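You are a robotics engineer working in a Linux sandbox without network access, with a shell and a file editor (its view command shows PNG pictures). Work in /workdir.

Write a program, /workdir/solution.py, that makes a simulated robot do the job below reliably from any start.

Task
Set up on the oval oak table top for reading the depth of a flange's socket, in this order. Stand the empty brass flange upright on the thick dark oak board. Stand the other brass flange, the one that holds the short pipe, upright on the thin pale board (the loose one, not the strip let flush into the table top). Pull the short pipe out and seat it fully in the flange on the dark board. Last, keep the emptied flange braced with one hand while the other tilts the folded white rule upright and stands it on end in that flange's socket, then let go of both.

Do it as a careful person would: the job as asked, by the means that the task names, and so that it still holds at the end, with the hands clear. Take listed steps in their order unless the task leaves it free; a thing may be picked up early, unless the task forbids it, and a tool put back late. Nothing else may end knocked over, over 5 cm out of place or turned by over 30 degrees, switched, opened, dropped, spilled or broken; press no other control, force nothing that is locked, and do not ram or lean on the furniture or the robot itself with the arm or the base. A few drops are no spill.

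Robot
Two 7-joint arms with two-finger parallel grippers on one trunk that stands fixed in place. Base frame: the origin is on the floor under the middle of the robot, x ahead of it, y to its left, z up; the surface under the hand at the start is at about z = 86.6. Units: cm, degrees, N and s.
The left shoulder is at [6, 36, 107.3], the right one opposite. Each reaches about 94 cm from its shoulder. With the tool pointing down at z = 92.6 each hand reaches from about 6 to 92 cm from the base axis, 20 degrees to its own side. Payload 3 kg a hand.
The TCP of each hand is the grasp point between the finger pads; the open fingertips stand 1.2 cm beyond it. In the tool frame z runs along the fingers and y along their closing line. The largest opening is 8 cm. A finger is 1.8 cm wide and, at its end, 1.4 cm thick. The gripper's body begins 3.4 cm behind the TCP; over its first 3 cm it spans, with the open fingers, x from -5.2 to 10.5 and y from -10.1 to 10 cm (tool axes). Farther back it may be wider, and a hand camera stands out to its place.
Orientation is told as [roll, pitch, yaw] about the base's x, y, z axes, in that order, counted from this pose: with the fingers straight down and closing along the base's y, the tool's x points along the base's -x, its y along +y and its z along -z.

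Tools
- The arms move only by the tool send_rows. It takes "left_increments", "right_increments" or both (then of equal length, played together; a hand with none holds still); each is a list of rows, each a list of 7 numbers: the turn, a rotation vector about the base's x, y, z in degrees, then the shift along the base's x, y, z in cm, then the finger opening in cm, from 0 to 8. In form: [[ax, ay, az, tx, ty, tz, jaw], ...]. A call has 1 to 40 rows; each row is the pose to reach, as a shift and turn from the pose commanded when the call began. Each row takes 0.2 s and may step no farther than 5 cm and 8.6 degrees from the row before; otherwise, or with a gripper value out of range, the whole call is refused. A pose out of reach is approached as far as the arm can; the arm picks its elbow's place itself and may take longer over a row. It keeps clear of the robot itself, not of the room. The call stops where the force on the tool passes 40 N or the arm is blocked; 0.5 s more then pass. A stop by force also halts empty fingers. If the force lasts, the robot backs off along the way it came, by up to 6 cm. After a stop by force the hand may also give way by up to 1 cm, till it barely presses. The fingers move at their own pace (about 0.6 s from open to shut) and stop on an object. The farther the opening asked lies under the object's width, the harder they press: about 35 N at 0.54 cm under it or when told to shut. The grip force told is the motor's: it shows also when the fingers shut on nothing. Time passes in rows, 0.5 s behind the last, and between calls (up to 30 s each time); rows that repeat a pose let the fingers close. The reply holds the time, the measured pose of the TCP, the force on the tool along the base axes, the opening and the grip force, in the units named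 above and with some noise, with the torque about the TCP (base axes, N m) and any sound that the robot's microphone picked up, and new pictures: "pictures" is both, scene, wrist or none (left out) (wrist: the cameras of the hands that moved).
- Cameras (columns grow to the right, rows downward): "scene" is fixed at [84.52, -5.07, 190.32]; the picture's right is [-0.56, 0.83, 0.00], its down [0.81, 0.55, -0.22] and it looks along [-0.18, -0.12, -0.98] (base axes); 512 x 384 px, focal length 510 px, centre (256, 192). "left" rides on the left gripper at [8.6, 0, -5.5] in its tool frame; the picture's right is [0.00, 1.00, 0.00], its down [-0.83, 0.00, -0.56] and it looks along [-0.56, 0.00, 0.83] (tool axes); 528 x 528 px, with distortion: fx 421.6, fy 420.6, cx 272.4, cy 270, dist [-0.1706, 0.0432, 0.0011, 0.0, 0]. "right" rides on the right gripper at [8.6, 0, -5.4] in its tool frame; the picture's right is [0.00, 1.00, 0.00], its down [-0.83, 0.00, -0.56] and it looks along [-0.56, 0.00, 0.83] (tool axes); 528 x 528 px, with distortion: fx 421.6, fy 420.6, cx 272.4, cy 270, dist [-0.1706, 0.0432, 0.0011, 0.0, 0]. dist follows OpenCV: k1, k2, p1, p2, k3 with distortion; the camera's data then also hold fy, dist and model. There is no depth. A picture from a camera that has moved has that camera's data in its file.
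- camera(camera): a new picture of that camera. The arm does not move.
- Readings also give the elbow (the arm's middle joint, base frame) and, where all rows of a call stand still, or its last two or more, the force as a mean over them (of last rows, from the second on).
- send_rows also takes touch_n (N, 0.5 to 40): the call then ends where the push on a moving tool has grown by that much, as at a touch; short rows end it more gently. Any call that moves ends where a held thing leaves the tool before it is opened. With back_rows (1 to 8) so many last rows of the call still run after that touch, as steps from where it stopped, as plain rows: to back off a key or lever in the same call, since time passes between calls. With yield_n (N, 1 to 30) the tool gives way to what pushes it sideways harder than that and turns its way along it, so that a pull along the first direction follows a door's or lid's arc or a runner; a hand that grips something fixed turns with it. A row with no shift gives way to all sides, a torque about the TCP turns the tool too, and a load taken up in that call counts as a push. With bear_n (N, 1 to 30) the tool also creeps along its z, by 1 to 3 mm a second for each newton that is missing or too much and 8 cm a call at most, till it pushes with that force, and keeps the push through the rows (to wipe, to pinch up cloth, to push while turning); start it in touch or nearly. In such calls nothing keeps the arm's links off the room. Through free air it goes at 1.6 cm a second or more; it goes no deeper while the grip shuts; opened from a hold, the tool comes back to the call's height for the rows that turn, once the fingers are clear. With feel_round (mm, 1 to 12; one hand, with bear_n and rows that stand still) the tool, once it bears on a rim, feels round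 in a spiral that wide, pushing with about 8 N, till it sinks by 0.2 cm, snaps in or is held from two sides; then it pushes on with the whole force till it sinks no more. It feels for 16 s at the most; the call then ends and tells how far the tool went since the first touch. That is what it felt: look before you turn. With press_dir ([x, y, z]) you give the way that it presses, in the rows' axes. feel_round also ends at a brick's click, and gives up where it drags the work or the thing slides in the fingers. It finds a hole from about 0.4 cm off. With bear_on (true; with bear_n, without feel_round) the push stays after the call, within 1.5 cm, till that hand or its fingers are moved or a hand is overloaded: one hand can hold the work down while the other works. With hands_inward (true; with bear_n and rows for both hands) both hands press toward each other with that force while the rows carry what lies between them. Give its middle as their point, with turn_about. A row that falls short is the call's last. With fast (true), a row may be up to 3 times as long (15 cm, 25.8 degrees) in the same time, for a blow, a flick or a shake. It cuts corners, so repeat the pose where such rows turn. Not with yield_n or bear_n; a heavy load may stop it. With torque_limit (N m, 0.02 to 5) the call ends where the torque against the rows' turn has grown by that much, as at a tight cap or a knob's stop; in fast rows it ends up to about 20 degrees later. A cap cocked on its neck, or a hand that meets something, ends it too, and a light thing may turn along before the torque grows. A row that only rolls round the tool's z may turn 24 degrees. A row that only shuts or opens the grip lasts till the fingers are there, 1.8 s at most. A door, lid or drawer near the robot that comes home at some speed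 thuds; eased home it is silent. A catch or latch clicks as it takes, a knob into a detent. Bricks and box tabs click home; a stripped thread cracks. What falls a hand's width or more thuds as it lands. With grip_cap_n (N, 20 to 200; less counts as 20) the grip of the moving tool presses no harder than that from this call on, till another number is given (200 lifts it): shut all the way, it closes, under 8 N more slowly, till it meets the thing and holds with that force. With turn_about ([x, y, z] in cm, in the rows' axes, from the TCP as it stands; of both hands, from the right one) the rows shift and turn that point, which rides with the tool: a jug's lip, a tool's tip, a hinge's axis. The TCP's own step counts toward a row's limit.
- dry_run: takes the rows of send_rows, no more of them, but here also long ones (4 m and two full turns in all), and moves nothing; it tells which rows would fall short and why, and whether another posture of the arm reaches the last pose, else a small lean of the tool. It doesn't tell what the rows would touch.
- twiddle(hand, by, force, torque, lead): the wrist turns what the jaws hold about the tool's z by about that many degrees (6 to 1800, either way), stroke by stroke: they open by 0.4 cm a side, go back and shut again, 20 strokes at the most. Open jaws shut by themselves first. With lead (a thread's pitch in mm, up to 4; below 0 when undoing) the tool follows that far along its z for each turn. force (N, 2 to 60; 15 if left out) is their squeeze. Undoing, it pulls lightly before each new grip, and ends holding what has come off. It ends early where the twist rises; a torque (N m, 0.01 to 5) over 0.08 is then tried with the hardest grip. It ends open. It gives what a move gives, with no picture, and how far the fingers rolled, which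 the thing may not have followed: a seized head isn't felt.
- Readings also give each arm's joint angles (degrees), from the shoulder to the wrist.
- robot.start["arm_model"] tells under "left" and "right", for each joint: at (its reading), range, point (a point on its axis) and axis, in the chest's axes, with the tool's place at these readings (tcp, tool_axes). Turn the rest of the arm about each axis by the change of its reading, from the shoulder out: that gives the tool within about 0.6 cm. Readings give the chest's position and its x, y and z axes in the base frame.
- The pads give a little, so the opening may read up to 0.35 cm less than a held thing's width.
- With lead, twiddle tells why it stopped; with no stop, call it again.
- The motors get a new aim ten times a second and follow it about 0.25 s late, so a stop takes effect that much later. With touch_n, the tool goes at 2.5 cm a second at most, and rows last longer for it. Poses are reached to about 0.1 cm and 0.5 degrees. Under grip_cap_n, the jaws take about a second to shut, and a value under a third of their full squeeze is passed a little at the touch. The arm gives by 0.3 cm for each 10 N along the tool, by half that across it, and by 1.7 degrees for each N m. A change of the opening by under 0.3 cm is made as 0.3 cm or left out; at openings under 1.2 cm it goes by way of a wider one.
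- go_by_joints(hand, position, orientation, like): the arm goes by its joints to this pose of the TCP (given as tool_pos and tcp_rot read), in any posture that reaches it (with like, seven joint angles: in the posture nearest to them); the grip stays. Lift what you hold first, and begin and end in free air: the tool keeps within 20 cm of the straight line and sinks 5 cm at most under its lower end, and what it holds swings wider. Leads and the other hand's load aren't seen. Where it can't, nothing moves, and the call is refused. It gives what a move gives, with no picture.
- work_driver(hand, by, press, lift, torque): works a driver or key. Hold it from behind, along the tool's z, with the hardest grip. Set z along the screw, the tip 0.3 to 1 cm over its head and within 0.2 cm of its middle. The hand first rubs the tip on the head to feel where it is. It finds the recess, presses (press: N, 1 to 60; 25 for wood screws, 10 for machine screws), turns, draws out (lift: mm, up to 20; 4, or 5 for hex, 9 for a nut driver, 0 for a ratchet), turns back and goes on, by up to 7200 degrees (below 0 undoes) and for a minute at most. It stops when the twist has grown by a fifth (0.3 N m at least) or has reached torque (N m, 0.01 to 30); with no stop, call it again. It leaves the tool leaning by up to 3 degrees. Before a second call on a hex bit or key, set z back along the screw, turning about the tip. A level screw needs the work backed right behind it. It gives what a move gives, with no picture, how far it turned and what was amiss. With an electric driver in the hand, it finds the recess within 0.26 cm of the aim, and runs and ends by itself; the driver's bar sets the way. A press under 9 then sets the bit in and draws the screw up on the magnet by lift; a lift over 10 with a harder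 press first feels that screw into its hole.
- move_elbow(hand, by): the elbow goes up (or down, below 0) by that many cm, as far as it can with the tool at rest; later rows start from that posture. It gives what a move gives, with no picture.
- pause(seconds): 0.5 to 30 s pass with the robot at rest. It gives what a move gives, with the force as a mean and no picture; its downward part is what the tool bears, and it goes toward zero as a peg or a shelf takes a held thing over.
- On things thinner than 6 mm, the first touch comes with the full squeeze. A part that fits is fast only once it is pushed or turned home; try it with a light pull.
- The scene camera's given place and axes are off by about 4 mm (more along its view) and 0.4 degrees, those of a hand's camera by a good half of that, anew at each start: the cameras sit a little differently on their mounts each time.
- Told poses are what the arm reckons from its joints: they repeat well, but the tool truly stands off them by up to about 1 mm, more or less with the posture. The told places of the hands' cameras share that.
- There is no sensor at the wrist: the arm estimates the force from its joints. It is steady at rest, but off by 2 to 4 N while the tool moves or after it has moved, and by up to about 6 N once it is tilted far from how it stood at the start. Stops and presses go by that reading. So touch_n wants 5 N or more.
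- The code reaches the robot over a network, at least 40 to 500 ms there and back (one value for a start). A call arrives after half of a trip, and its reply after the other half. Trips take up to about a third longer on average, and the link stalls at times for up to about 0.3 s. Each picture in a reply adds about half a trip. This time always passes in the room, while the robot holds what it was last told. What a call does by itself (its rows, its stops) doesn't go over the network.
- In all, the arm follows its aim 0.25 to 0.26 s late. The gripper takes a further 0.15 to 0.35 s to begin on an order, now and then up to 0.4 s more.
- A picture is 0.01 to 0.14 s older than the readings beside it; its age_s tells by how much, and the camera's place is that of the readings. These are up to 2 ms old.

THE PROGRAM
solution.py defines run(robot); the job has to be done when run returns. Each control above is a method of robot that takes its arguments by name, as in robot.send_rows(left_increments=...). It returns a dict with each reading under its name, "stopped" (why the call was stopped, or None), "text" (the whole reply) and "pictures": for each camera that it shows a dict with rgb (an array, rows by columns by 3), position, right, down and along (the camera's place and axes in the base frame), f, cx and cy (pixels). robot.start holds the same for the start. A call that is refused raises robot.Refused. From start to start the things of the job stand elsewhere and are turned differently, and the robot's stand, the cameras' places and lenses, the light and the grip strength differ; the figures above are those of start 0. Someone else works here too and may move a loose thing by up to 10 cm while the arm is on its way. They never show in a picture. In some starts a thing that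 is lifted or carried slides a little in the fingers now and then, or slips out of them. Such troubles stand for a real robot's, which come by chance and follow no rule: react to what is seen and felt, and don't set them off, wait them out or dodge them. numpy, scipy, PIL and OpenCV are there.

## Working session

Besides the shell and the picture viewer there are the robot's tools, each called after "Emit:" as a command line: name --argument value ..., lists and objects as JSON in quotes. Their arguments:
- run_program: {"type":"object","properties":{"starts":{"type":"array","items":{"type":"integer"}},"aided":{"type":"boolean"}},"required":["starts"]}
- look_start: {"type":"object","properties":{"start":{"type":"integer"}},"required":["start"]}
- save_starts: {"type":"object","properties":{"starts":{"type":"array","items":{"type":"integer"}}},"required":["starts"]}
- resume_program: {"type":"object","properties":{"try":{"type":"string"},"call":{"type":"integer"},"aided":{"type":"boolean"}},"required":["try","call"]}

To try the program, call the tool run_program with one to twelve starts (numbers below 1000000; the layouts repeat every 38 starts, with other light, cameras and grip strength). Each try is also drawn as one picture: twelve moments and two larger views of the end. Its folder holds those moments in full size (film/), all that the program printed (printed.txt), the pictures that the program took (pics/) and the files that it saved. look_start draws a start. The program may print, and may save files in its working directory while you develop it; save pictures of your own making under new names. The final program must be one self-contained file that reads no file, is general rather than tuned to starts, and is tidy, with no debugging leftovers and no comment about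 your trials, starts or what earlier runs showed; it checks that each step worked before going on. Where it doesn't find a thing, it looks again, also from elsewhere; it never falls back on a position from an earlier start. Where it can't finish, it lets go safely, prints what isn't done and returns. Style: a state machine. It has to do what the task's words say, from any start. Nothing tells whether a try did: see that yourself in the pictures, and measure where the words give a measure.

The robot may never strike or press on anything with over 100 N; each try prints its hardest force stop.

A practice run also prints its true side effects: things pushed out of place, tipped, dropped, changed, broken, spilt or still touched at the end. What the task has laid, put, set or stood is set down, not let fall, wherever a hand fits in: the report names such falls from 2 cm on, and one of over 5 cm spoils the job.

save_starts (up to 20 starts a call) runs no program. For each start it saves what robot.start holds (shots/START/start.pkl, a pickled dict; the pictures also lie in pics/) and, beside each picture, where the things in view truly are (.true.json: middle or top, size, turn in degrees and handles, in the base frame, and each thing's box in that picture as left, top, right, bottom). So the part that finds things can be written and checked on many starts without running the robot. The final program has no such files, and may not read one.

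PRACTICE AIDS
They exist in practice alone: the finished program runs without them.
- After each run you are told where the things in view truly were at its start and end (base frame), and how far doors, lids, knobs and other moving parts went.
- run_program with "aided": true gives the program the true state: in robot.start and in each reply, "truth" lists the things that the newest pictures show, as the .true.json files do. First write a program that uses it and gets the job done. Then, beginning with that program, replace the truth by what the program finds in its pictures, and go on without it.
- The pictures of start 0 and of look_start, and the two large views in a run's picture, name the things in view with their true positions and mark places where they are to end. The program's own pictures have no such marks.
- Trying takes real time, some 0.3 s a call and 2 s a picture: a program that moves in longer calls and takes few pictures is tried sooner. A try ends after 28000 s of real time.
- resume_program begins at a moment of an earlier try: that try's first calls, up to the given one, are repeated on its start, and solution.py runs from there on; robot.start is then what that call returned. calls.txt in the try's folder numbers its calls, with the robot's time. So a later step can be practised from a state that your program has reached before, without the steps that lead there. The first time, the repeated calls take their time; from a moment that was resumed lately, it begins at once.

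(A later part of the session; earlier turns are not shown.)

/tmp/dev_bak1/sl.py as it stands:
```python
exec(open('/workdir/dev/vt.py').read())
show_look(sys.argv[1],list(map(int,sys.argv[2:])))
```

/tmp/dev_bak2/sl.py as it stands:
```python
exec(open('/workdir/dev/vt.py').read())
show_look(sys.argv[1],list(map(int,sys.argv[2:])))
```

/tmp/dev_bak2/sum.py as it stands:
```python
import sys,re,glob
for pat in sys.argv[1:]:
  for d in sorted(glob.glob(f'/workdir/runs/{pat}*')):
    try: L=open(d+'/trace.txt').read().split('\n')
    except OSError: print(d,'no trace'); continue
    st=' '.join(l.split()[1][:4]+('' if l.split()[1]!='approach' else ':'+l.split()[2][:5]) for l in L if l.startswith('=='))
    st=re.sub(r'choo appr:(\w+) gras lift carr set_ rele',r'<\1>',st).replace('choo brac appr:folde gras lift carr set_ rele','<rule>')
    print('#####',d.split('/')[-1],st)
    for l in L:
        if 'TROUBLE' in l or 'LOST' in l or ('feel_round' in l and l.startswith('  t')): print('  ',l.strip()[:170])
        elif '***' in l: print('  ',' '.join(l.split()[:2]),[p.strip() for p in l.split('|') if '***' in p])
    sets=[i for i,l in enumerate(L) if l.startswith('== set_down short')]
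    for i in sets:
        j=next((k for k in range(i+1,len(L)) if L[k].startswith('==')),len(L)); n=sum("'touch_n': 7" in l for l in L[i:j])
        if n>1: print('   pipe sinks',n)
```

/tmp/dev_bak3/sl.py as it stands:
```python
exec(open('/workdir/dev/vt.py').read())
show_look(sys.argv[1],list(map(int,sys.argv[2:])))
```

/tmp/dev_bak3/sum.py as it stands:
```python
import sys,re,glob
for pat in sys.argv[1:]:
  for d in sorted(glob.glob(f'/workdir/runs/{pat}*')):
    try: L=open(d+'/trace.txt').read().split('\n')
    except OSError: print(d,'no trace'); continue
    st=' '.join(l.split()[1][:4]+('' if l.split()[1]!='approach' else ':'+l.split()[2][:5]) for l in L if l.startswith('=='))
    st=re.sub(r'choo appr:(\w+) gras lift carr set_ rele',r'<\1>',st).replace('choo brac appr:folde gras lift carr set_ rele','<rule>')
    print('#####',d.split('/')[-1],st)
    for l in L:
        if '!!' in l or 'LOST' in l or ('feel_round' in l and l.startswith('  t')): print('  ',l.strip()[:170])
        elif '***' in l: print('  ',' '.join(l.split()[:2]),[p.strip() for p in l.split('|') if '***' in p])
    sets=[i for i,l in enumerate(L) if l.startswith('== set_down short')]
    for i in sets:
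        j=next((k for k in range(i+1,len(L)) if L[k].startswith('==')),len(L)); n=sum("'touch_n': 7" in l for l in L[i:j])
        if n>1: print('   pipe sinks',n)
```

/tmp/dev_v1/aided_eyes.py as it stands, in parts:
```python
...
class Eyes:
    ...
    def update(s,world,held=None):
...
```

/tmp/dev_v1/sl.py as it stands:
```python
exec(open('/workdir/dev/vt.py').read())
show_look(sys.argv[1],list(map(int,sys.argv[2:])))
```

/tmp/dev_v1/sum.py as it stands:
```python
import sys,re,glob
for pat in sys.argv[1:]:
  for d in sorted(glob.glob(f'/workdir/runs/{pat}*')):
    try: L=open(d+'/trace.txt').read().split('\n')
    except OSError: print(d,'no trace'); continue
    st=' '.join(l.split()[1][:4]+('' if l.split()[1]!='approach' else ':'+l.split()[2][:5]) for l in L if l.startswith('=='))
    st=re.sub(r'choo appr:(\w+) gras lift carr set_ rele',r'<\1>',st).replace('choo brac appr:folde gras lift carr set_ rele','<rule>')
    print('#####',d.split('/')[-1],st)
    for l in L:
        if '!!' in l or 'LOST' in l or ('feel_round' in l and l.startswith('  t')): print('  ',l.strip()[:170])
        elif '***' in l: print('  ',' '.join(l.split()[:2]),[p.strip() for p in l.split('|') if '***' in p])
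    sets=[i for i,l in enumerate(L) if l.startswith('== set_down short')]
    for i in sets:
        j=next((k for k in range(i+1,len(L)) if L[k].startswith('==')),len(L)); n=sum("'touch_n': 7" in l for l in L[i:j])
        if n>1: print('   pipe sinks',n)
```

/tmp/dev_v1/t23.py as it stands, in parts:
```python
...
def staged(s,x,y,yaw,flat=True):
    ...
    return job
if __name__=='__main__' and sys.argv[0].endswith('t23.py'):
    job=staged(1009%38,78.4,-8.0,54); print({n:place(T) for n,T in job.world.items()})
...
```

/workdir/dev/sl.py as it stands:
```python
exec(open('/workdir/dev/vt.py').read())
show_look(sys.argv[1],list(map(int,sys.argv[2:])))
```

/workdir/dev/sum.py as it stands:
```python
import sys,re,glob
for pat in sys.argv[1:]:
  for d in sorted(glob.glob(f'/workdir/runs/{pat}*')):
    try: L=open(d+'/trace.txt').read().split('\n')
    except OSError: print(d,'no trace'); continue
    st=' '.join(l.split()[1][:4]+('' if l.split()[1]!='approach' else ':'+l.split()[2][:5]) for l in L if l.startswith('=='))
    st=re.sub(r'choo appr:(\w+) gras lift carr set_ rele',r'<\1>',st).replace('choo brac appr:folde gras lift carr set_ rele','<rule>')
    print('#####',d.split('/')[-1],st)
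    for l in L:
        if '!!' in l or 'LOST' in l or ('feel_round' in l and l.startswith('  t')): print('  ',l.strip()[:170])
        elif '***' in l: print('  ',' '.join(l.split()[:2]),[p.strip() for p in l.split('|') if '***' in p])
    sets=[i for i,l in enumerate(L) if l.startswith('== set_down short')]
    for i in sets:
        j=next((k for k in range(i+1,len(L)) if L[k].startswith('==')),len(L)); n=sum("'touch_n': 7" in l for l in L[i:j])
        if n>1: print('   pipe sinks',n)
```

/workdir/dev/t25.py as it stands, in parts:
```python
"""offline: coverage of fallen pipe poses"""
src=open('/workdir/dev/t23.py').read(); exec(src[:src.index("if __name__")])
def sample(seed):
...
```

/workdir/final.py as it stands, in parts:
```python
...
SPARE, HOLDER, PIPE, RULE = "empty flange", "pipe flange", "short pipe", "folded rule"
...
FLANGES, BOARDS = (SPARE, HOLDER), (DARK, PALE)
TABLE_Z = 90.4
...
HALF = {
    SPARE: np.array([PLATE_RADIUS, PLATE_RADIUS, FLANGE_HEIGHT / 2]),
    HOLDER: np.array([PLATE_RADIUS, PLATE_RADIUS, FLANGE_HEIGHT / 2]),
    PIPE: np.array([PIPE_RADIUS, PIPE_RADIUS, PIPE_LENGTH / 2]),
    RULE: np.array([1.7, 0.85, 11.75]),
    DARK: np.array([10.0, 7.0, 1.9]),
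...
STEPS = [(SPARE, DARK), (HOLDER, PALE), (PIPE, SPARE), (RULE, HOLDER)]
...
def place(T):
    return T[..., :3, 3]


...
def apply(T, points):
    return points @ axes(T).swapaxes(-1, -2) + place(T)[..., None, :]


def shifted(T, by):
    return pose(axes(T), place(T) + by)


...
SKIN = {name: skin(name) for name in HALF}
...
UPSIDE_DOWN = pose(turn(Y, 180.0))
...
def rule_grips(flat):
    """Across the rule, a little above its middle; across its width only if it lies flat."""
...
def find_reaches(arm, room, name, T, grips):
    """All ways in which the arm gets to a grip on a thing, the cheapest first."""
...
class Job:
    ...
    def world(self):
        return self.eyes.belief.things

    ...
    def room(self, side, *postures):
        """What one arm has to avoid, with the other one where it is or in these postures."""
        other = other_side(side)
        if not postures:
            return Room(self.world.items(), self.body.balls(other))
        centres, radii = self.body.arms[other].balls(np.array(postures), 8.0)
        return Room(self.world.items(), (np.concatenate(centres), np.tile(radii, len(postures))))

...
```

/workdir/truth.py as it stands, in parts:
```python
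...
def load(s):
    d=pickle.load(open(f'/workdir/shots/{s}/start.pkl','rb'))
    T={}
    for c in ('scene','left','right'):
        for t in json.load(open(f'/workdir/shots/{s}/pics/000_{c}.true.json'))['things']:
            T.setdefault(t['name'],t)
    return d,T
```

```bash
cd /workdir; python3 dev/sum.py 029 | cut -c1-260; echo; awk '/INJECTED slip folded/{f=1} f' runs/029_start401/trace.txt | grep -v go_by | cut -c1-250 | head -30
```

```text
##### 029_start400 surv choo appr:empty gras lift carr rero carr set_ rele <pipe> choo appr:short gras lift carr reco surv <short> surv choo brac appr:folde gras lift carr reco surv <rule> surv choo fini
   !! INJECTED slip short pipe foot z 103.2 [ 73.8 -19.2 109. ] after 16.9
   !! TROUBLE the right hand injected slip
   !! INJECTED slip folded rule foot z 92.6 [ 59.5 -28.1  98.4] after 7.0
   !! TROUBLE the right hand injected slip
##### 029_start401 surv <empty> <pipe> choo appr:short gras lift carr reco surv <short> surv choo brac appr:folde gras lift carr reco surv choo draw reco surv choo reco surv choo reco surv choo reco surv choo reco surv choo reco surv choo reco surv choo reco s
   !! INJECTED slip short pipe foot z 103.1 [ 70.2 -22.6 109. ] after 18.5
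   !! TROUBLE the right hand injected slip
   !! INJECTED slip folded rule foot z 96.0 [ 73.2 -19.1 105.3] after 11.3
   !! TROUBLE the right hand injected slip
   !! TROUBLE no way found to move the folded rule
   !! TROUBLE no way found to move the folded rule
   !! TROUBLE no way found to move the folded rule
   !! TROUBLE no way found to move the folded rule
   !! TROUBLE no way found to move the folded rule
   !! TROUBLE no way found to move the folded rule
   !! TROUBLE no way found to move the folded rule
##### 029_start402 surv choo appr:empty gras reco surv <empty> choo appr:pipe gras lift reco surv <pipe> choo appr:short gras lift reco surv choo appr:short gras lift carr reco surv <short> surv <rule> surv choo fini
   !! TROUBLE the empty flange is not where it was
   !! TROUBLE the right hand stopped in row 4 (right hand): the held thing left the tool; the commanded pose is now the measured one
   !! TROUBLE the right hand stopped in row 8 (right hand): the held thing left the tool; the commanded pose is now the measured one
   !! INJECTED slip short pipe foot z 103.1 [ 74.4 -20.9 108.9] after 18.4
   !! TROUBLE the right hand injected slip
##### 029_start403 surv <empty> <pipe> choo appr:short gras lift carr reco surv <short> surv choo brac appr:folde gras lift carr reco surv <rule> surv choo fini
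   !! INJECTED slip short pipe foot z 103.3 [ 77.6 -20.6 109.2] after 20.7
   !! TROUBLE the right hand injected slip
   !! INJECTED slip folded rule foot z 93.5 [ 60.8 -19.6 103.6] after 11.0
   !! TROUBLE the right hand injected slip
##### 029_start404 surv <empty> <pipe> choo appr:short gras lift carr reco surv <short> surv choo brac appr:folde gras lift carr reco rero carr set_ reco put_ reco surv choo brac appr:folde gras reco surv <rule> surv choo fini
   !! INJECTED slip short pipe foot z 103.0 [ 69.5 -32.1 108.9] after 25.2
   !! TROUBLE the right hand injected slip
   !! INJECTED slip folded rule foot z 100.3 [ 61.   -9.3 112.1] after 14.5
   !! TROUBLE the right hand injected slip
   look 33 ['rule 11/15 e7.84 *** (0.02 -0.04 7.84 tilt 0.6/90)']
   look 34 ['rule 10/14 e7.81 *** (0.03 -0.01 7.81 tilt 0.4/90)']
   !! TROUBLE the right hand fell short by 1.3 cm
   look 35 ['rule 12/14 e7.80 *** (0.01 -0.00 7.80 tilt 0.7/90)']
   !! TROUBLE the right hand stopped in row 16 (right hand): the force on the tool passed its limit at 45 N (the readings are from after the stop); the commanded pose is now
   look 42 ['rule 6/8 e29.30 *** (10.01 -27.41 2.58 tilt 13.1/90)']
   !! TROUBLE the folded rule is not where it was
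   look 50 ['rule 6/14 e4.05 *** (0.79 -1.01 3.84 tilt 16.9/92)']
   look 51 ['rule 20/23 e2.77 *** (0.10 -0.03 2.77 tilt 0.9/91)']
   look 52 ['rule 21/23 e2.75 *** (0.13 0.04 2.75 tilt 0.4/91)']
   look 53 ['rule 19/19 e2.68 *** (0.08 -0.01 2.68 tilt 0.2/90)']
   look 54 ['rule 21/23 e2.74 *** (0.07 -0.04 2.74 tilt 0.1/90)']
   look 55 ['rule 20/23 e2.66 *** (0.08 -0.00 2.66 tilt 0.3/90)']
   t540.2 send_rows right 2 {'bear_n': 9, 'feel_round': 3} [60.08, -9.65, 109.39] F [-1.8, -3.8, 7.9] w 1.68 36.6
   look 56 ['rule 18/18 e2.73 *** (0.03 0.05 2.73 tilt 0.4/90)']
##### 029_start405 surv choo appr:empty reco surv <empty> <pipe> choo appr:short gras lift carr reco surv <short> surv choo brac appr:folde gras lift carr reco rero carr set_ rele surv choo reco surv choo reco surv choo reco surv choo reco surv choo reco surv 
   !! TROUBLE the empty flange is not where it was
   !! INJECTED slip short pipe foot z 103.3 [ 80.7 -16.  109.2] after 19.6
   !! TROUBLE the right hand injected slip
   !! INJECTED slip folded rule foot z 100.4 [ 65.4 -15.7 112.2] after 5.5
   !! TROUBLE the right hand injected slip
   look 35 ['rule 17/23 e8.73 *** (-0.12 0.24 8.73 tilt 1.6/90)']
   look 36 ['rule 11/21 e9.01 *** (0.71 3.62 8.22 tilt 0.3/71)']
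   look 37 ['rule 13/20 e8.67 *** (0.62 3.29 8.00 tilt 17.6/69)']
   look 38 ['rule 13/21 e9.01 *** (0.94 4.29 7.87 tilt 0.5/68)']
   look 39 ['rule 11/21 e9.03 *** (0.92 4.31 7.89 tilt 0.5/68)']
   look 40 ['rule 11/21 e8.92 *** (0.92 4.27 7.77 tilt 0.2/67)']
   t320.8 send_rows right 2 {'bear_n': 9, 'feel_round': 3} [64.18, -5.15, 110.99] F [1.4, -0.9, 7.1] w 1.68 20.4
   look 41 ['rule 10/16 e9.06 *** (0.73 5.34 7.28 tilt 1.7/61)']
   look 42 ['rule 10/22 e8.97 *** (0.65 5.13 7.33 tilt 0.9/62)']
   look 43 ['rule 9/22 e9.03 *** (0.74 5.07 7.43 tilt 0.2/63)']
   t349.9 send_rows right 2 {'bear_n': 9, 'feel_round': 3} [64.38, -4.94, 111.08] F [0.2, -0.1, 5.1] w 1.68 20.0
   look 44 ['rule 8/15 e8.99 *** (0.49 5.31 7.24 tilt 1.5/61)']
   look 45 ['rule 11/15 e7.37 *** (0.48 4.95 5.43 tilt 2.5/61)']
   look 46 ['rule 11/15 e6.00 *** (0.63 4.58 3.83 tilt 1.9/64)']
   t381.8 send_rows right 2 {'bear_n': 9, 'feel_round': 3} [64.45, -4.72, 111.54] F [-2.3, -2.6, 5.4] w 1.68 20.1
   look 47 ['rule 8/15 e5.99 *** (0.43 4.59 3.83 tilt 0.7/65)']
   look 48 ['rule 13/24 e8.50 *** (-0.01 7.11 4.66 tilt 90.0/90)']
   look 49 ['rule 72/85 e1.33 *** (-0.06 -0.03 1.33 tilt 89.0/90)']
   !! TROUBLE no way found to move the folded rule
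   look 50 ['rule 71/85 e1.31 *** (-0.05 -0.05 1.30 tilt 89.0/90)']
   !! TROUBLE no way found to move the folded rule
   look 51 ['rule 71/85 e1.30 *** (-0.05 -0.06 1.29 tilt 89.0/90)']
   !! TROUBLE no way found to move the folded rule
   look 52 ['rule 73/85 e1.29 *** (-0.06 -0.07 1.29 tilt 89.0/90)']
   !! TROUBLE no way found to move the folded rule
   look 53 ['rule 70/85 e1.29 *** (-0.06 -0.08 1.29 tilt 89.0/90)']
   !! TROUBLE no way found to move the folded rule
   look 54 ['rule 71/85 e1.27 *** (-0.04 -0.10 1.26 tilt 89.0/90)']
   !! TROUBLE no way found to move the folded rule
   look 55 ['rule 69/85 e1.27 *** (-0.04 -0.11 1.26 tilt 89.0/90)']
   !! TROUBLE no way found to move the folded rule
   look 56 ['rule 73/85 e1.26 *** (-0.03 -0.12 1.26 tilt 89.0/90)']
   !! TROUBLE no way found to move the folded rule
   look 57 ['rule 70/85 e1.25 *** (-0.03 -0.12 1.25 tilt 89.0/90)']
##### 029_start406 surv choo appr:empty gras reco surv <empty> <pipe> choo appr:short gras lift carr reco surv <short> surv <rule> surv choo fini
   !! TROUBLE the empty flange is not where it was
   !! INJECTED slip short pipe foot z 103.2 [ 72.2 -21.9 109.1] after 17.5
   !! TROUBLE the right hand injected slip
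##### 029_start407 surv <empty> choo appr:pipe gras lift put_ reco surv <pipe> choo appr:short gras lift carr reco surv <short> surv choo brac appr:folde gras lift carr reco rero carr reco surv <rule> surv choo fini
   !! TROUBLE the right hand stopped in row 2 (right hand): the held thing left the tool; the commanded pose is now the measured one
   !! INJECTED slip short pipe foot z 103.1 [ 72.7 -22.  109. ] after 13.3
   !! TROUBLE the right hand injected slip
   !! INJECTED slip folded rule foot z 100.5 [ 66.5 -16.4 112.3] after 11.7
   !! TROUBLE the right hand injected slip
   look 38 ['rule 20/28 e3.90 *** (-0.95 0.52 3.75 tilt 2.7/85)']
   !! TROUBLE the right hand stopped in row 5 (right hand): the held thing left the tool; the commanded pose is now the measured one

!! INJECTED slip folded rule foot z 96.0 [ 73.2 -19.1 105.3] after 11.3
  t261.2 send_rows right 40  [76.37, -15.73, 110.57] F [-0.3, 1.7, 2.9] w 0.0 32.1 injected slip 
       truth folded rule [74.8, -17.6, 91.3] 50.0 90 [90.4, 92.1] in hand [14.5 -0.6 12.9]
!! TROUBLE the right hand injected slip
== recover folded rule right cpu 55
  t263.4 pause right 0  [76.37, -15.73, 110.57] F [-0.4, 1.7, 2.8] w 0.0 32.8  
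  t267.4 send_rows right 17  [71.84, -21.39, 120.4] F [-0.3, 0.9, 2.4] w 0.0 33.0  
  t269.2 send_rows right 2  [71.85, -21.38, 120.39] F [-0.4, 1.0, 2.3] w 7.99 0.0  
  t270.5 send_rows left 2  [64.54, -4.35, 96.59] F [1.9, 1.0, 2.5] w 7.99 0.1  
  t274.5 send_rows left 17  [69.48, 5.08, 100.78] F [-0.4, -1.7, 0.1] w 7.99 0.0  
  t276.5 send_rows left 7  [69.5, 5.11, 115.99] F [-0.4, 0.2, 0.6] w 7.99 0.0  
  t277.6 send_rows left 2  [69.49, 5.1, 115.94] F [-0.4, 0.3, 0.7] w 7.99 0.1  
== survey folded rule right cpu 55
  t286.1 send_rows right 1  [57.03, -30.98, 130.0] F [-0.2, 1.5, 0.8] w 7.99 0.1  
       again folded rule found  6.6s
     look 33 ['s', 'r', 'l']  | empty 46/56 e0.31 | hold 57/71 e0.26 (0.06 0.03 -0.25 tilt 0.4/0) | dark 75/77 e0.32 | tube 38/46 e0.22 | pale 42/54 e0.25 | rule 81/89 e0.43 (0.18 -0.04 -0.39 tilt 90.1/90)
== choose folded rule right cpu 63
== draw_near folded rule right cpu 106
  t320.7 send_rows right 5  [75.03, -17.61, 104.9] F [-0.6, 0.3, 1.4] w 0.0 32.8  
  t321.5 send_rows right 1  [75.03, -17.61, 104.93] F [-0.3, 0.2, 1.2] w 0.0 32.1  
     look 34 ['s', 'r']  | empty 14/18 e0.34 | hold 25/26 e0.28 (0.07 0.02 -0.27 tilt 0.4/0) | dark 20/21 e0.34 | tube 13/14 e0.24 | pale 22/25 e0.28 | rule 33/36 e0.45 (0.18 -0.04 -0.41 tilt 90.1/90)
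  t326.1 send_rows right 16 {'touch_n': 12} [74.98, -17.65, 98.34] F [-0.8, 0.7, 1.8] w 0.0 32.4  
  t326.9 send_rows right 1  [74.98, -17.65, 98.38] F [-1.0, 0.6, 1.7] w 0.0 32.6  
     look 35 ['s', 'r']  | empty 13/18 e0.35 | hold 22/23 e0.28 (0.07 0.02 -0.26 tilt 0.5/0) | dark 22/22 e0.34 | tube 13/14 e0.25 | pale 19/21 e0.28 | rule 31/32 e0.44 (0.18 -0.04 -0.40 tilt 90.1/90)
  t330.2 send_rows right 10 {'touch_n': 12} [74.99, -17.66, 93.92] F [-0.7, 0.7, 0.2] w 0.0 32.6  
  t331.0 send_rows right 1  [75.0, -17.65, 93.95] F [-0.6, 0.7, 0.0] w 0.0 32.0  
     look 36 ['s', 'r']  | empty 15/18 e0.38 | hold 19/21 e0.27 (0.11 -0.00 -0.24 tilt 0.5/0) | dark 23/23 e0.35 | tube 13/14 e0.26 | pale 13/13 e0.28 | rule 24/27 e0.44 (0.22 -0.06 -0.38 tilt 90.1/90)
  t333.2 send_rows right 5 {'touch_n': 7} [74.99, -17.65, 93.29] F [-0.4, 0.5, 0.1] w 0.0 32.6 stopped in row 5 (right hand): the force on the tool changed by as much as was asked; the commanded pose now lies on the row's line, as far along as t 
  t336.4 send_rows right 13 {'bear_n': 10} [71.72, -19.55, 93.29] F [2.9, 2.8, 11.0] w 0.0 32.0  
       truth folded rule [71.5, -19.5, 91.2] 50.0 90 [90.4, 92.1] in hand [0.2 0.1 2.1]
```

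```bash
cd /workdir; awk '/INJECTED slip folded/{f=1} f' runs/029_start404/trace.txt | grep -v go_by | sed -E 's/\| (empty|dark|tube|pale) [^|]*//g' | cut -c1-200 | head -100
```

```text
!! INJECTED slip folded rule foot z 100.3 [ 61.   -9.3 112.1] after 14.5
  t252.2 send_rows right 37  [60.63, -9.36, 113.06] F [-0.5, -2.7, 1.6] w 1.68 37.0 injected slip 
       truth folded rule [60.9, -9.3, 104.2] 143.0 90 [92.5, 116.0] in hand [-8.5 -0.1  2.4]
!! TROUBLE the right hand injected slip
== recover folded rule right cpu 45
  t254.3 pause right 0  [60.63, -9.36, 113.06] F [-0.6, -2.8, 1.7] w 1.68 36.9  
  t255.1 send_rows right 1  [60.63, -9.36, 113.06] F [-0.4, -2.8, 1.7] w 1.68 36.6  
     look 33 ['s', 'r', 'l']  | hold 14/15 e0.16 (0.12 0.06 -0.10 tilt 0.3/0) | rule 11/15 e7.84 *** (0.02 -0.04 7.84 tilt 0.6/90)
== reroute folded rule right cpu 47
== carry folded rule right cpu 47
  t258.3 send_rows right 4  [60.76, -8.43, 113.36] F [-2.0, -3.3, 0.8] w 1.68 36.9  
       truth folded rule [61.0, -8.4, 104.5] 48.0 90 [92.8, 116.3] in hand [-8.5 -0.1  2.4]
  t259.1 send_rows right 1  [60.76, -8.42, 113.35] F [-2.1, -3.3, 0.8] w 1.68 37.4  
     look 34 ['s', 'r', 'l']  | hold 11/12 e0.19 (0.14 0.09 -0.09 tilt 0.2/0) | rule 10/14 e7.81 *** (0.03 -0.01 7.81 tilt 0.4/90)
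== set_down folded rule right cpu 48
  t261.9 send_rows right 3  [60.76, -8.42, 113.05] F [-3.7, -2.1, 25.7] w 1.68 36.9  
       truth folded rule [61.0, -8.4, 104.2] 45.0 90 [92.5, 116.0] in hand [-8.5 -0.1  2.4]
!! TROUBLE the right hand fell short by 1.3 cm
== recover folded rule right cpu 48
  t264.1 pause right 0  [60.77, -8.41, 113.05] F [-3.6, -2.0, 25.6] w 1.68 36.8  
  t264.9 send_rows right 1  [60.77, -8.41, 113.05] F [-3.5, -1.9, 25.6] w 1.68 37.0  
     look 35 ['s', 'r', 'l']  | hold 11/13 e0.22 (0.17 0.11 -0.07 tilt 0.2/0) | rule 12/14 e7.80 *** (0.01 -0.00 7.80 tilt 0.7/90)
== put_back folded rule right cpu 49
  t270.1 send_rows right 38  [60.27, -21.02, 111.72] F [-2.1, 4.8, 9.2] w 3.13 37.7 stopped in row 16 (right hand): the force on the tool passed its limit at 45 N (the readings are from after the stop
       truth pipe flange [60.2, -9.8, 95.5] -101.0 7 [91.4, 99.7] in hand [-16.4  -8.7   6.6]
       truth folded rule [60.4, -15.6, 104.5] -88.0 87 [94.5, 114.4] in hand [-7.3 -4.3  3.1]
!! TROUBLE the right hand stopped in row 16 (right hand): the force on the tool passed its limit at 45 N (the readings are from after the stop); the commanded pose is now the measured one
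== recover folded rule right cpu 49
  t272.2 pause right 0  [60.23, -21.03, 111.75] F [-3.3, 3.7, 9.8] w 3.13 37.1  
  t273.5 send_rows right 40 {'touch_n': 7} [60.1, -20.69, 112.06] F [-1.7, 2.6, 4.8] w 2.83 37.6 stopped in row 3 (right hand): the force on the tool changed by as much as was asked; the commanded pos
       truth pipe flange [60.0, -10.0, 95.4] -101.0 5 [91.4, 99.3] in hand [-17.   -7.5   6.9]
  t275.4 send_rows right 2  [60.12, -20.69, 112.03] F [-1.2, -2.0, 1.8] w 4.42 0.0  
       truth pipe flange [60.1, -9.9, 95.2] -101.0 4 [91.5, 99.0] in hand [-17.1  -7.5   7.1]
       truth folded rule [60.4, -15.0, 104.4] -87.0 88 [94.0, 114.8] in hand [-7.8 -4.2  3.5]
  t279.4 send_rows right 17  [50.31, -20.96, 117.86] F [-1.2, -2.7, 1.0] w 4.42 0.0  
       truth folded rule [60.3, -15.1, 104.4] -87.0 89 [94.1, 114.8] in hand [-8.8 -4.9 14.7]
  t280.8 send_rows right 2  [50.32, -20.97, 117.86] F [-1.2, -2.8, 1.1] w 8.0 0.1  
  t282.9 send_rows left 2  [60.73, -9.12, 96.97] F [0.2, -2.2, 0.0] w 8.0 0.0  
       truth pipe flange [60.1, -9.8, 94.8] -100.0 0 [91.6, 98.1] in hand [-18.3  -8.7  18.5]
       truth folded rule [60.1, -13.2, 103.6] -89.0 90 [92.5, 114.8] in hand [-9.9 -6.6 14.8]
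  t286.9 send_rows left 17  [66.16, 0.18, 101.23] F [-0.8, -2.6, 0.0] w 8.0 0.0  
  t288.9 send_rows left 7  [66.12, 0.16, 116.06] F [-0.2, -2.6, -0.3] w 8.0 0.1  
  t289.9 send_rows left 2  [66.13, 0.14, 115.98] F [-0.6, -2.5, -0.4] w 8.0 0.0  
== survey folded rule right cpu 49
  t301.2 send_rows right 1  [57.0, -31.06, 129.97] F [-0.3, -1.4, 2.0] w 8.0 0.1  
       again pipe flange found  0.5s
       again folded rule found  55.1s
     look 36 ['s', 'r', 'l']  | hold 57/61 e0.12 (-0.04 0.03 -0.11 tilt 0.0/0) | rule 18/27 e0.58 (0.06 0.56 0.11 tilt 14.4/90)
== choose folded rule right cpu 106
== brace folded rule right cpu 106
  t337.9 send_rows left 8  [60.14, 1.56, 99.37] F [-0.7, -4.1, 0.0] w 8.0 0.0  
  t338.7 send_rows left 1  [60.14, 1.56, 99.37] F [-0.5, -4.2, -0.3] w 8.0 0.2  
     look 37 ['s', 'l']  | hold 41/44 e0.12 (-0.08 0.02 -0.09 tilt 0.0/0) | rule 9/15 e0.54 (0.03 0.52 0.14 tilt 14.2/90)
  t343.1 send_rows left 16 {'touch_n': 12} [60.03, -4.79, 97.73] F [-1.5, -3.8, -0.6] w 8.0 0.1  
  t343.9 send_rows left 1  [60.01, -4.8, 97.69] F [-1.5, -3.7, -0.2] w 8.0 0.0  
     look 38 ['s', 'l']  | hold 30/35 e0.13 (-0.05 0.06 -0.10 tilt 0.0/0) | rule 11/15 e0.57 (0.03 0.55 0.13 tilt 14.3/90)
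  t347.3 send_rows left 10 {'touch_n': 12} [60.13, -9.09, 96.78] F [-0.6, -4.0, 0.6] w 8.0 0.0  
  t348.1 send_rows left 1  [60.13, -9.07, 96.78] F [-0.5, -4.0, 0.6] w 8.0 0.0  
     look 39 ['s', 'l']  | hold 20/20 e0.15 (-0.03 0.07 -0.12 tilt 0.0/0) | rule 10/15 e0.55 (0.05 0.53 0.11 tilt 14.2/90)
  t350.1 send_rows left 2  [60.13, -9.08, 96.78] F [-0.2, -3.9, 0.5] w 6.58 37.0  
== approach folded rule right cpu 108
  t357.2 send_rows right 1  [50.2, -18.36, 114.1] F [-0.3, -2.4, 1.1] w 4.1 0.1  
  t358.1 send_rows right 1  [50.2, -18.35, 114.1] F [-0.5, -2.5, 1.2] w 4.1 0.1  
       again folded rule found  7.4s
     look 40 ['s', 'r']  | hold 10/11 e0.15 (0.02 0.08 -0.13 tilt 0.2/0) | rule 8/18 e0.55 (-0.04 0.54 0.11 tilt 14.2/90)
== grasp folded rule right cpu 116
  t370.0 send_rows right 16 {'touch_n': 12} [55.88, -16.02, 112.06] F [-0.6, -1.9, 1.2] w 4.1 0.1  
  t370.8 send_rows right 1  [55.87, -16.04, 112.04] F [-0.4, -2.0, 1.3] w 4.1 0.1  
       again folded rule found  7.6s
     look 41 ['s', 'r']  | hold 9/10 e0.16 (0.02 0.10 -0.12 tilt 0.3/0) | rule 8/18 e0.56 (-0.04 0.55 0.12 tilt 14.2/90)
  t381.8 send_rows right 10 {'touch_n': 12} [59.83, -14.46, 110.53] F [-1.0, -3.5, 1.5] w 4.1 0.1  
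       truth folded rule [61.8, -12.7, 103.7] -59.0 90 [92.5, 114.8] in hand [ 5.7 -0.5  4.6]
  t382.6 send_rows right 1  [59.82, -14.45, 110.53] F [-0.9, -3.5, 1.6] w 4.1 0.0  
       again folded rule found  6.7s
     look 42 ['s', 'r']  | hold 7/10 e0.17 (0.03 0.11 -0.13 tilt 0.4/0) | rule 6/8 e29.30 *** (10.01 -27.41 2.58 tilt 13.1/90)
!! TROUBLE the folded rule is not where it was
== recover folded rule right cpu 131
  t391.9 pause right 0  [59.82, -14.45, 110.53] F [-0.6, -3.5, 1.6] w 4.1 0.2  
  t396.0 send_rows right 17  [50.24, -18.23, 115.64] F [-0.2, -1.9, 2.8] w 4.1 0.0  
       truth folded rule [61.8, -12.7, 103.7] -60.0 91 [92.5, 114.8] in hand [ 7.1 -0.9 16. ]
  t397.4 send_rows right 2  [50.24, -18.22, 115.64] F [-0.2, -2.0, 2.6] w 8.0 0.2  
  t398.6 send_rows left 2  [60.13, -9.07, 96.78] F [-0.1, -4.0, 0.4] w 7.97 0.0  
  t402.6 send_rows left 17  [60.21, 1.6, 100.91] F [-1.0, -4.4, -0.4] w 7.97 0.0  
  t404.6 send_rows left 7  [60.21, 1.63, 116.11] F [-0.1, -3.1, -0.5] w 7.97 0.1  
  t405.6 send_rows left 2  [60.21, 1.62, 116.04] F [-0.1, -3.0, -0.3] w 7.97 0.1  
== survey folded rule right cpu 131
  t415.8 send_rows right 1  [56.97, -30.99, 129.97] F [-0.3, -1.5, 1.2] w 8.0 0.0  
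       again folded rule found  53.9s
     look 43 ['s', 'r', 'l']  | hold 53/61 e0.12 (-0.01 0.01 -0.11 tilt 0.5/0) | rule 26/41 e0.39 (-0.06 0.37 -0.12 tilt 16.9/91)
== choose folded rule right cpu 186
== brace folded rule right cpu 187
  t452.5 send_rows left 8  [60.28, 1.52, 99.34] F [-0.3, -4.5, -0.7] w 7.97 0.0  
  t453.3 send_rows left 1  [60.29, 1.52, 99.38] F [-0.4, -4.4, -0.5] w 7.97 0.1  
     look 44 ['s', 'l']  | hold 40/44 e0.09 (0.01 -0.01 -0.09 tilt 0.5/0) | rule 11/15 e0.37 (-0.06 0.35 -0.09 tilt 16.9/91)
  t457.9 send_rows left 16 {'touch_n': 12} [60.1, -4.84, 97.79] F [-0.6, -3.1, 0.4] w 7.97 0.1  
  t458.7 send_rows left 1  [60.11, -4.81, 97.79] F [-0.7, -3.2, 0.5] w 7.97 0.2  
       again folded rule found  1.7s
     look 45 ['s', 'l']  | hold 30/35 e0.10 (0.04 0.03 -0.09 tilt 0.6/0) | rule 12/17 e0.60 (-0.05 0.43 0.41 tilt 16.4/91)
  t463.7 send_rows left 10 {'touch_n': 12} [60.16, -9.16, 96.72] F [-0.3, -2.7, -1.0] w 7.97 0.0  
  t464.5 send_rows left 1  [60.16, -9.13, 96.71] F [-0.4, -2.7, -0.9] w 7.97 0.0  
```

```bash
cd /workdir; for d in runs/*/; do [ -f $d/trace.txt ] && awk -v d=$d '/^== /{st=$2" "$3} /truth folded/{ if (want) {print "      next:",$0; want=0}; last=$0} /left the tool/&&/send_rows/&&st~/folded/{print d,st; print "      prev:",last; print substr($0,1,110); want=1}' $d/trace.txt; done | cut -c1-150 | head -70; python3 dev/sl.py 029_start404 33 54
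```

```text
runs/012_start17/ carry folded
      prev:        truth folded rule [57.6, -24.6, 94.7] -77.0 0 [93.0, 96.4] in hand [-0.9  0.1  1. ]
  t230.2 send_rows right 40  [59.17, -22.69, 111.82] F [1.7, 0.8, -2.5] w 0.0 22.7 the held thing left the too
      next:        truth folded rule [68.7, -29.2, 92.1] -36.0 0 [90.4, 93.8] in hand [-11.8  -0.3  19.6]
runs/012_start20/ lift folded
      prev: 
  t265.9 send_rows right 4  [59.15, -29.13, 95.46] F [1.4, 0.1, -2.1] w 0.0 10.4 stopped in row 4 (right hand)
      next:        truth folded rule [58.9, -28.1, 94.7] -71.0 0 [93.0, 96.4] in hand [-1.  -0.   0.5]
runs/012_start23/ carry folded
      prev:        truth folded rule [61.3, -32.1, 94.8] 157.0 0 [93.1, 96.5] in hand [0.9 0.  0.6]
  t290.8 send_rows right 40  [60.95, -17.82, 109.69] F [-1.2, -0.2, -3.0] w 0.0 32.9 the held thing left the t
      next:        truth folded rule [37.4, -13.4, 87.4] 132.0 90 [86.0, 88.8] in hand [ 9.6 23.5 20.7]
runs/017_start103/ carry folded
      prev:        truth folded rule [62.7, -30.2, 94.8] 175.0 0 [93.0, 96.5] in hand [-1.1 -0.   0.4]
  t218.8 send_rows right 40  [71.36, -28.03, 108.21] F [2.3, 1.6, -2.4] w 0.0 20.5 stopped in row 37 (right ha
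      next:        truth folded rule [71.5, -32.2, 92.1] -112.0 0 [90.4, 93.8] in hand [-9.9  3.2 12.9]
runs/024_start223/ lift folded
      prev: 
  t253.9 send_rows right 4  [74.61, -9.31, 95.4] F [-0.1, 0.9, 1.6] w 0.0 11.1 stopped in row 4 (right hand): 
      next:        truth folded rule [74.0, -8.6, 94.6] -46.0 0 [92.9, 96.3] in hand [-0.9  0.   0.4]
runs/029_start407/ carry folded
      prev:        truth folded rule [67.6, -17.0, 104.3] -15.0 85 [92.5, 116.2] in hand [-8.3  0.   3.6]
  t314.6 send_rows right 9  [65.85, -15.54, 117.54] F [1.2, -2.3, -2.7] w 0.0 27.0 stopped in row 5 (right han
      next:        truth folded rule [67.1, -30.1, 94.6] -87.0 69 [91.6, 97.5] in hand [-20.8  13.   11.6]
```

View /workdir/view/look.png

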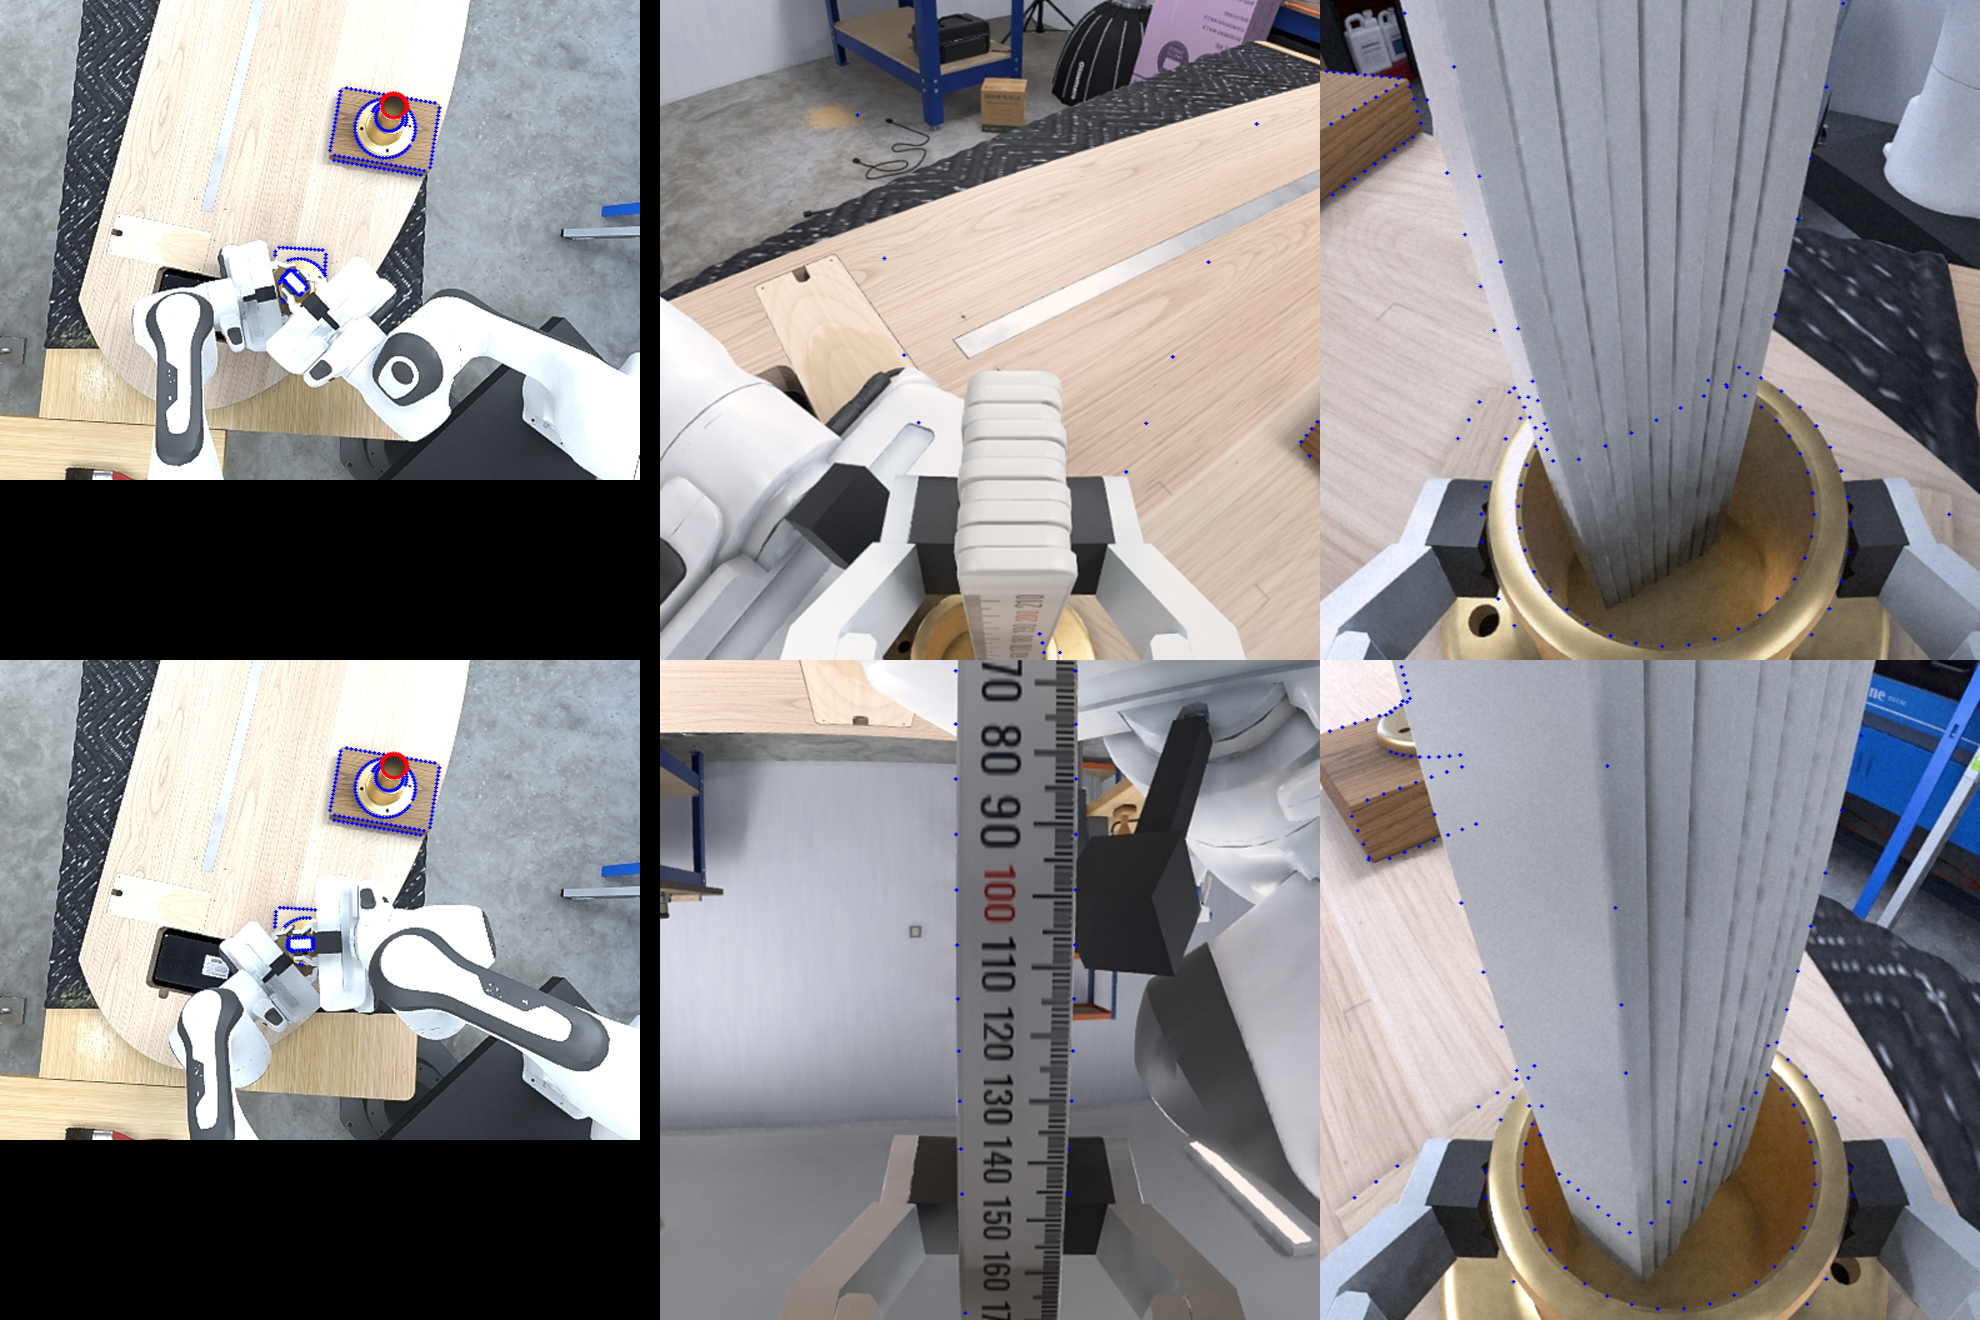

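```bash
cd /workdir; cat > /tmp/d.py <<'E'
exec(open('/workdir/dev/vt.py').read())
import glob
for d in sorted(glob.glob('/workdir/runs/02[49]_*')):
    out=[]
    for f in sorted(glob.glob(d+'/look*.pkl')):
        r=pickle.load(open(f,'rb'))
        if r['state']=='survey' and len(out)<5:
            A=r['after']; out.append('%s:%s'%(f[-6:-4],' '.join('%+.2f'%(apply(A[n],SKIN[n])[:,2].mean()-TABLE_Z-HALF[n][2]) for n in BOARDS if n in A)))
    print(d[-12:],' | '.join(out))
E
export OMP_NUM_THREADS=1 OPENBLAS_NUM_THREADS=1; python3 /tmp/d.py
cat > /tmp/d2.py <<'E'
src=open('/workdir/dev/t23.py').read(); exec(src[:src.index("if __name__")])
r=pickle.load(open('/workdir/runs/029_start401/look37.pkl','rb')); job=staged(401%38,0,0,0); job.world.update(r['after']); print(r['state'],place(job.world[RULE]))
job.name,job.base=STEPS[3]; job.hand='right'; arm=job.body.arms['right']; room=job.room('right',job.lookouts[0]['left'])
for dz in (0,0.2,0.4):
    T=shifted(job.world[RULE],dz*Z); print(dz,[len(find_reaches(arm,room,RULE,e,rule_grips(True))) for e in (T,T@UPSIDE_DOWN)])
E
python3 /tmp/d2.py
```

```text
024_start210 00:-0.09 -0.05 | 17:-0.32 -0.22 | 26:-0.30 -0.18
024_start216 00:-0.07 -0.02 | 17:-0.20 -0.19 | 26:-0.21 -0.14
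024_start223 00:-0.01 -0.01 | 09:-0.03 -0.02 | 12:-0.06 -0.03 | 24:-0.05 -0.01 | 27:-0.06 -0.03
024_start233 00:-0.01 -0.04 | 03:-0.06 -0.10 | 20:-0.15 -0.19 | 29:-0.17 -0.13
024_start247 00:-0.06 -0.04 | 17:-0.15 -0.09 | 26:-0.22 -0.12
024_start303 00:-0.05 -0.03 | 03:-0.10 -0.08 | 20:-0.37 -0.38 | 29:-0.32 -0.23
024_start306 00:-0.01 -0.04 | 17:-0.30 -0.31 | 26:-0.25 -0.20
024_start307 00:-0.06 -0.03 | 17:-0.26 -0.23 | 27:-0.16 -0.07
024_start308 00:-0.04 -0.01 | 24:-0.17 -0.15 | 33:-0.16 -0.11
024_start309 00:-0.06 -0.01 | 17:-0.18 -0.11 | 26:-0.22 -0.10
029_start400 00:-0.05 -0.02 | 18:-0.17 -0.11 | 26:-0.31 -0.28 | 34:-0.30 -0.15 | 45:-0.40 -0.17
029_start401 00:-0.08 -0.04 | 17:-0.19 -0.13 | 25:-0.23 -0.22 | 33:-0.22 -0.20 | 37:-0.30 -0.28
029_start402 00:-0.04 -0.00 | 03:+0.01 +0.03 | 13:-0.04 -0.01 | 23:-0.10 -0.11 | 28:-0.09 -0.15
029_start403 00:-0.02 -0.03 | 17:-0.06 -0.10 | 25:-0.21 -0.25 | 33:-0.22 -0.18 | 44:-0.08 -0.06
029_start404 00:-0.09 -0.04 | 17:-0.28 -0.27 | 25:-0.28 -0.34 | 36:-0.19 -0.16 | 43:-0.20 -0.16
029_start405 00:-0.04 -0.02 | 02:-0.02 -0.04 | 19:-0.15 -0.17 | 27:-0.32 -0.32 | 49:-0.25 -0.16
029_start406 00:+0.01 -0.03 | 03:-0.03 -0.06 | 20:-0.08 -0.05 | 28:-0.11 -0.12 | 39:-0.13 -0.11
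029_start407 00:-0.04 -0.02 | 11:-0.08 -0.07 | 22:-0.11 -0.14 | 30:-0.17 -0.18 | 39:-0.13 -0.07
survey [ 71.47 -19.73  90.9 ]
0 [0, 0]
0.2 [0, 0]
0.4 [38, 76]
```

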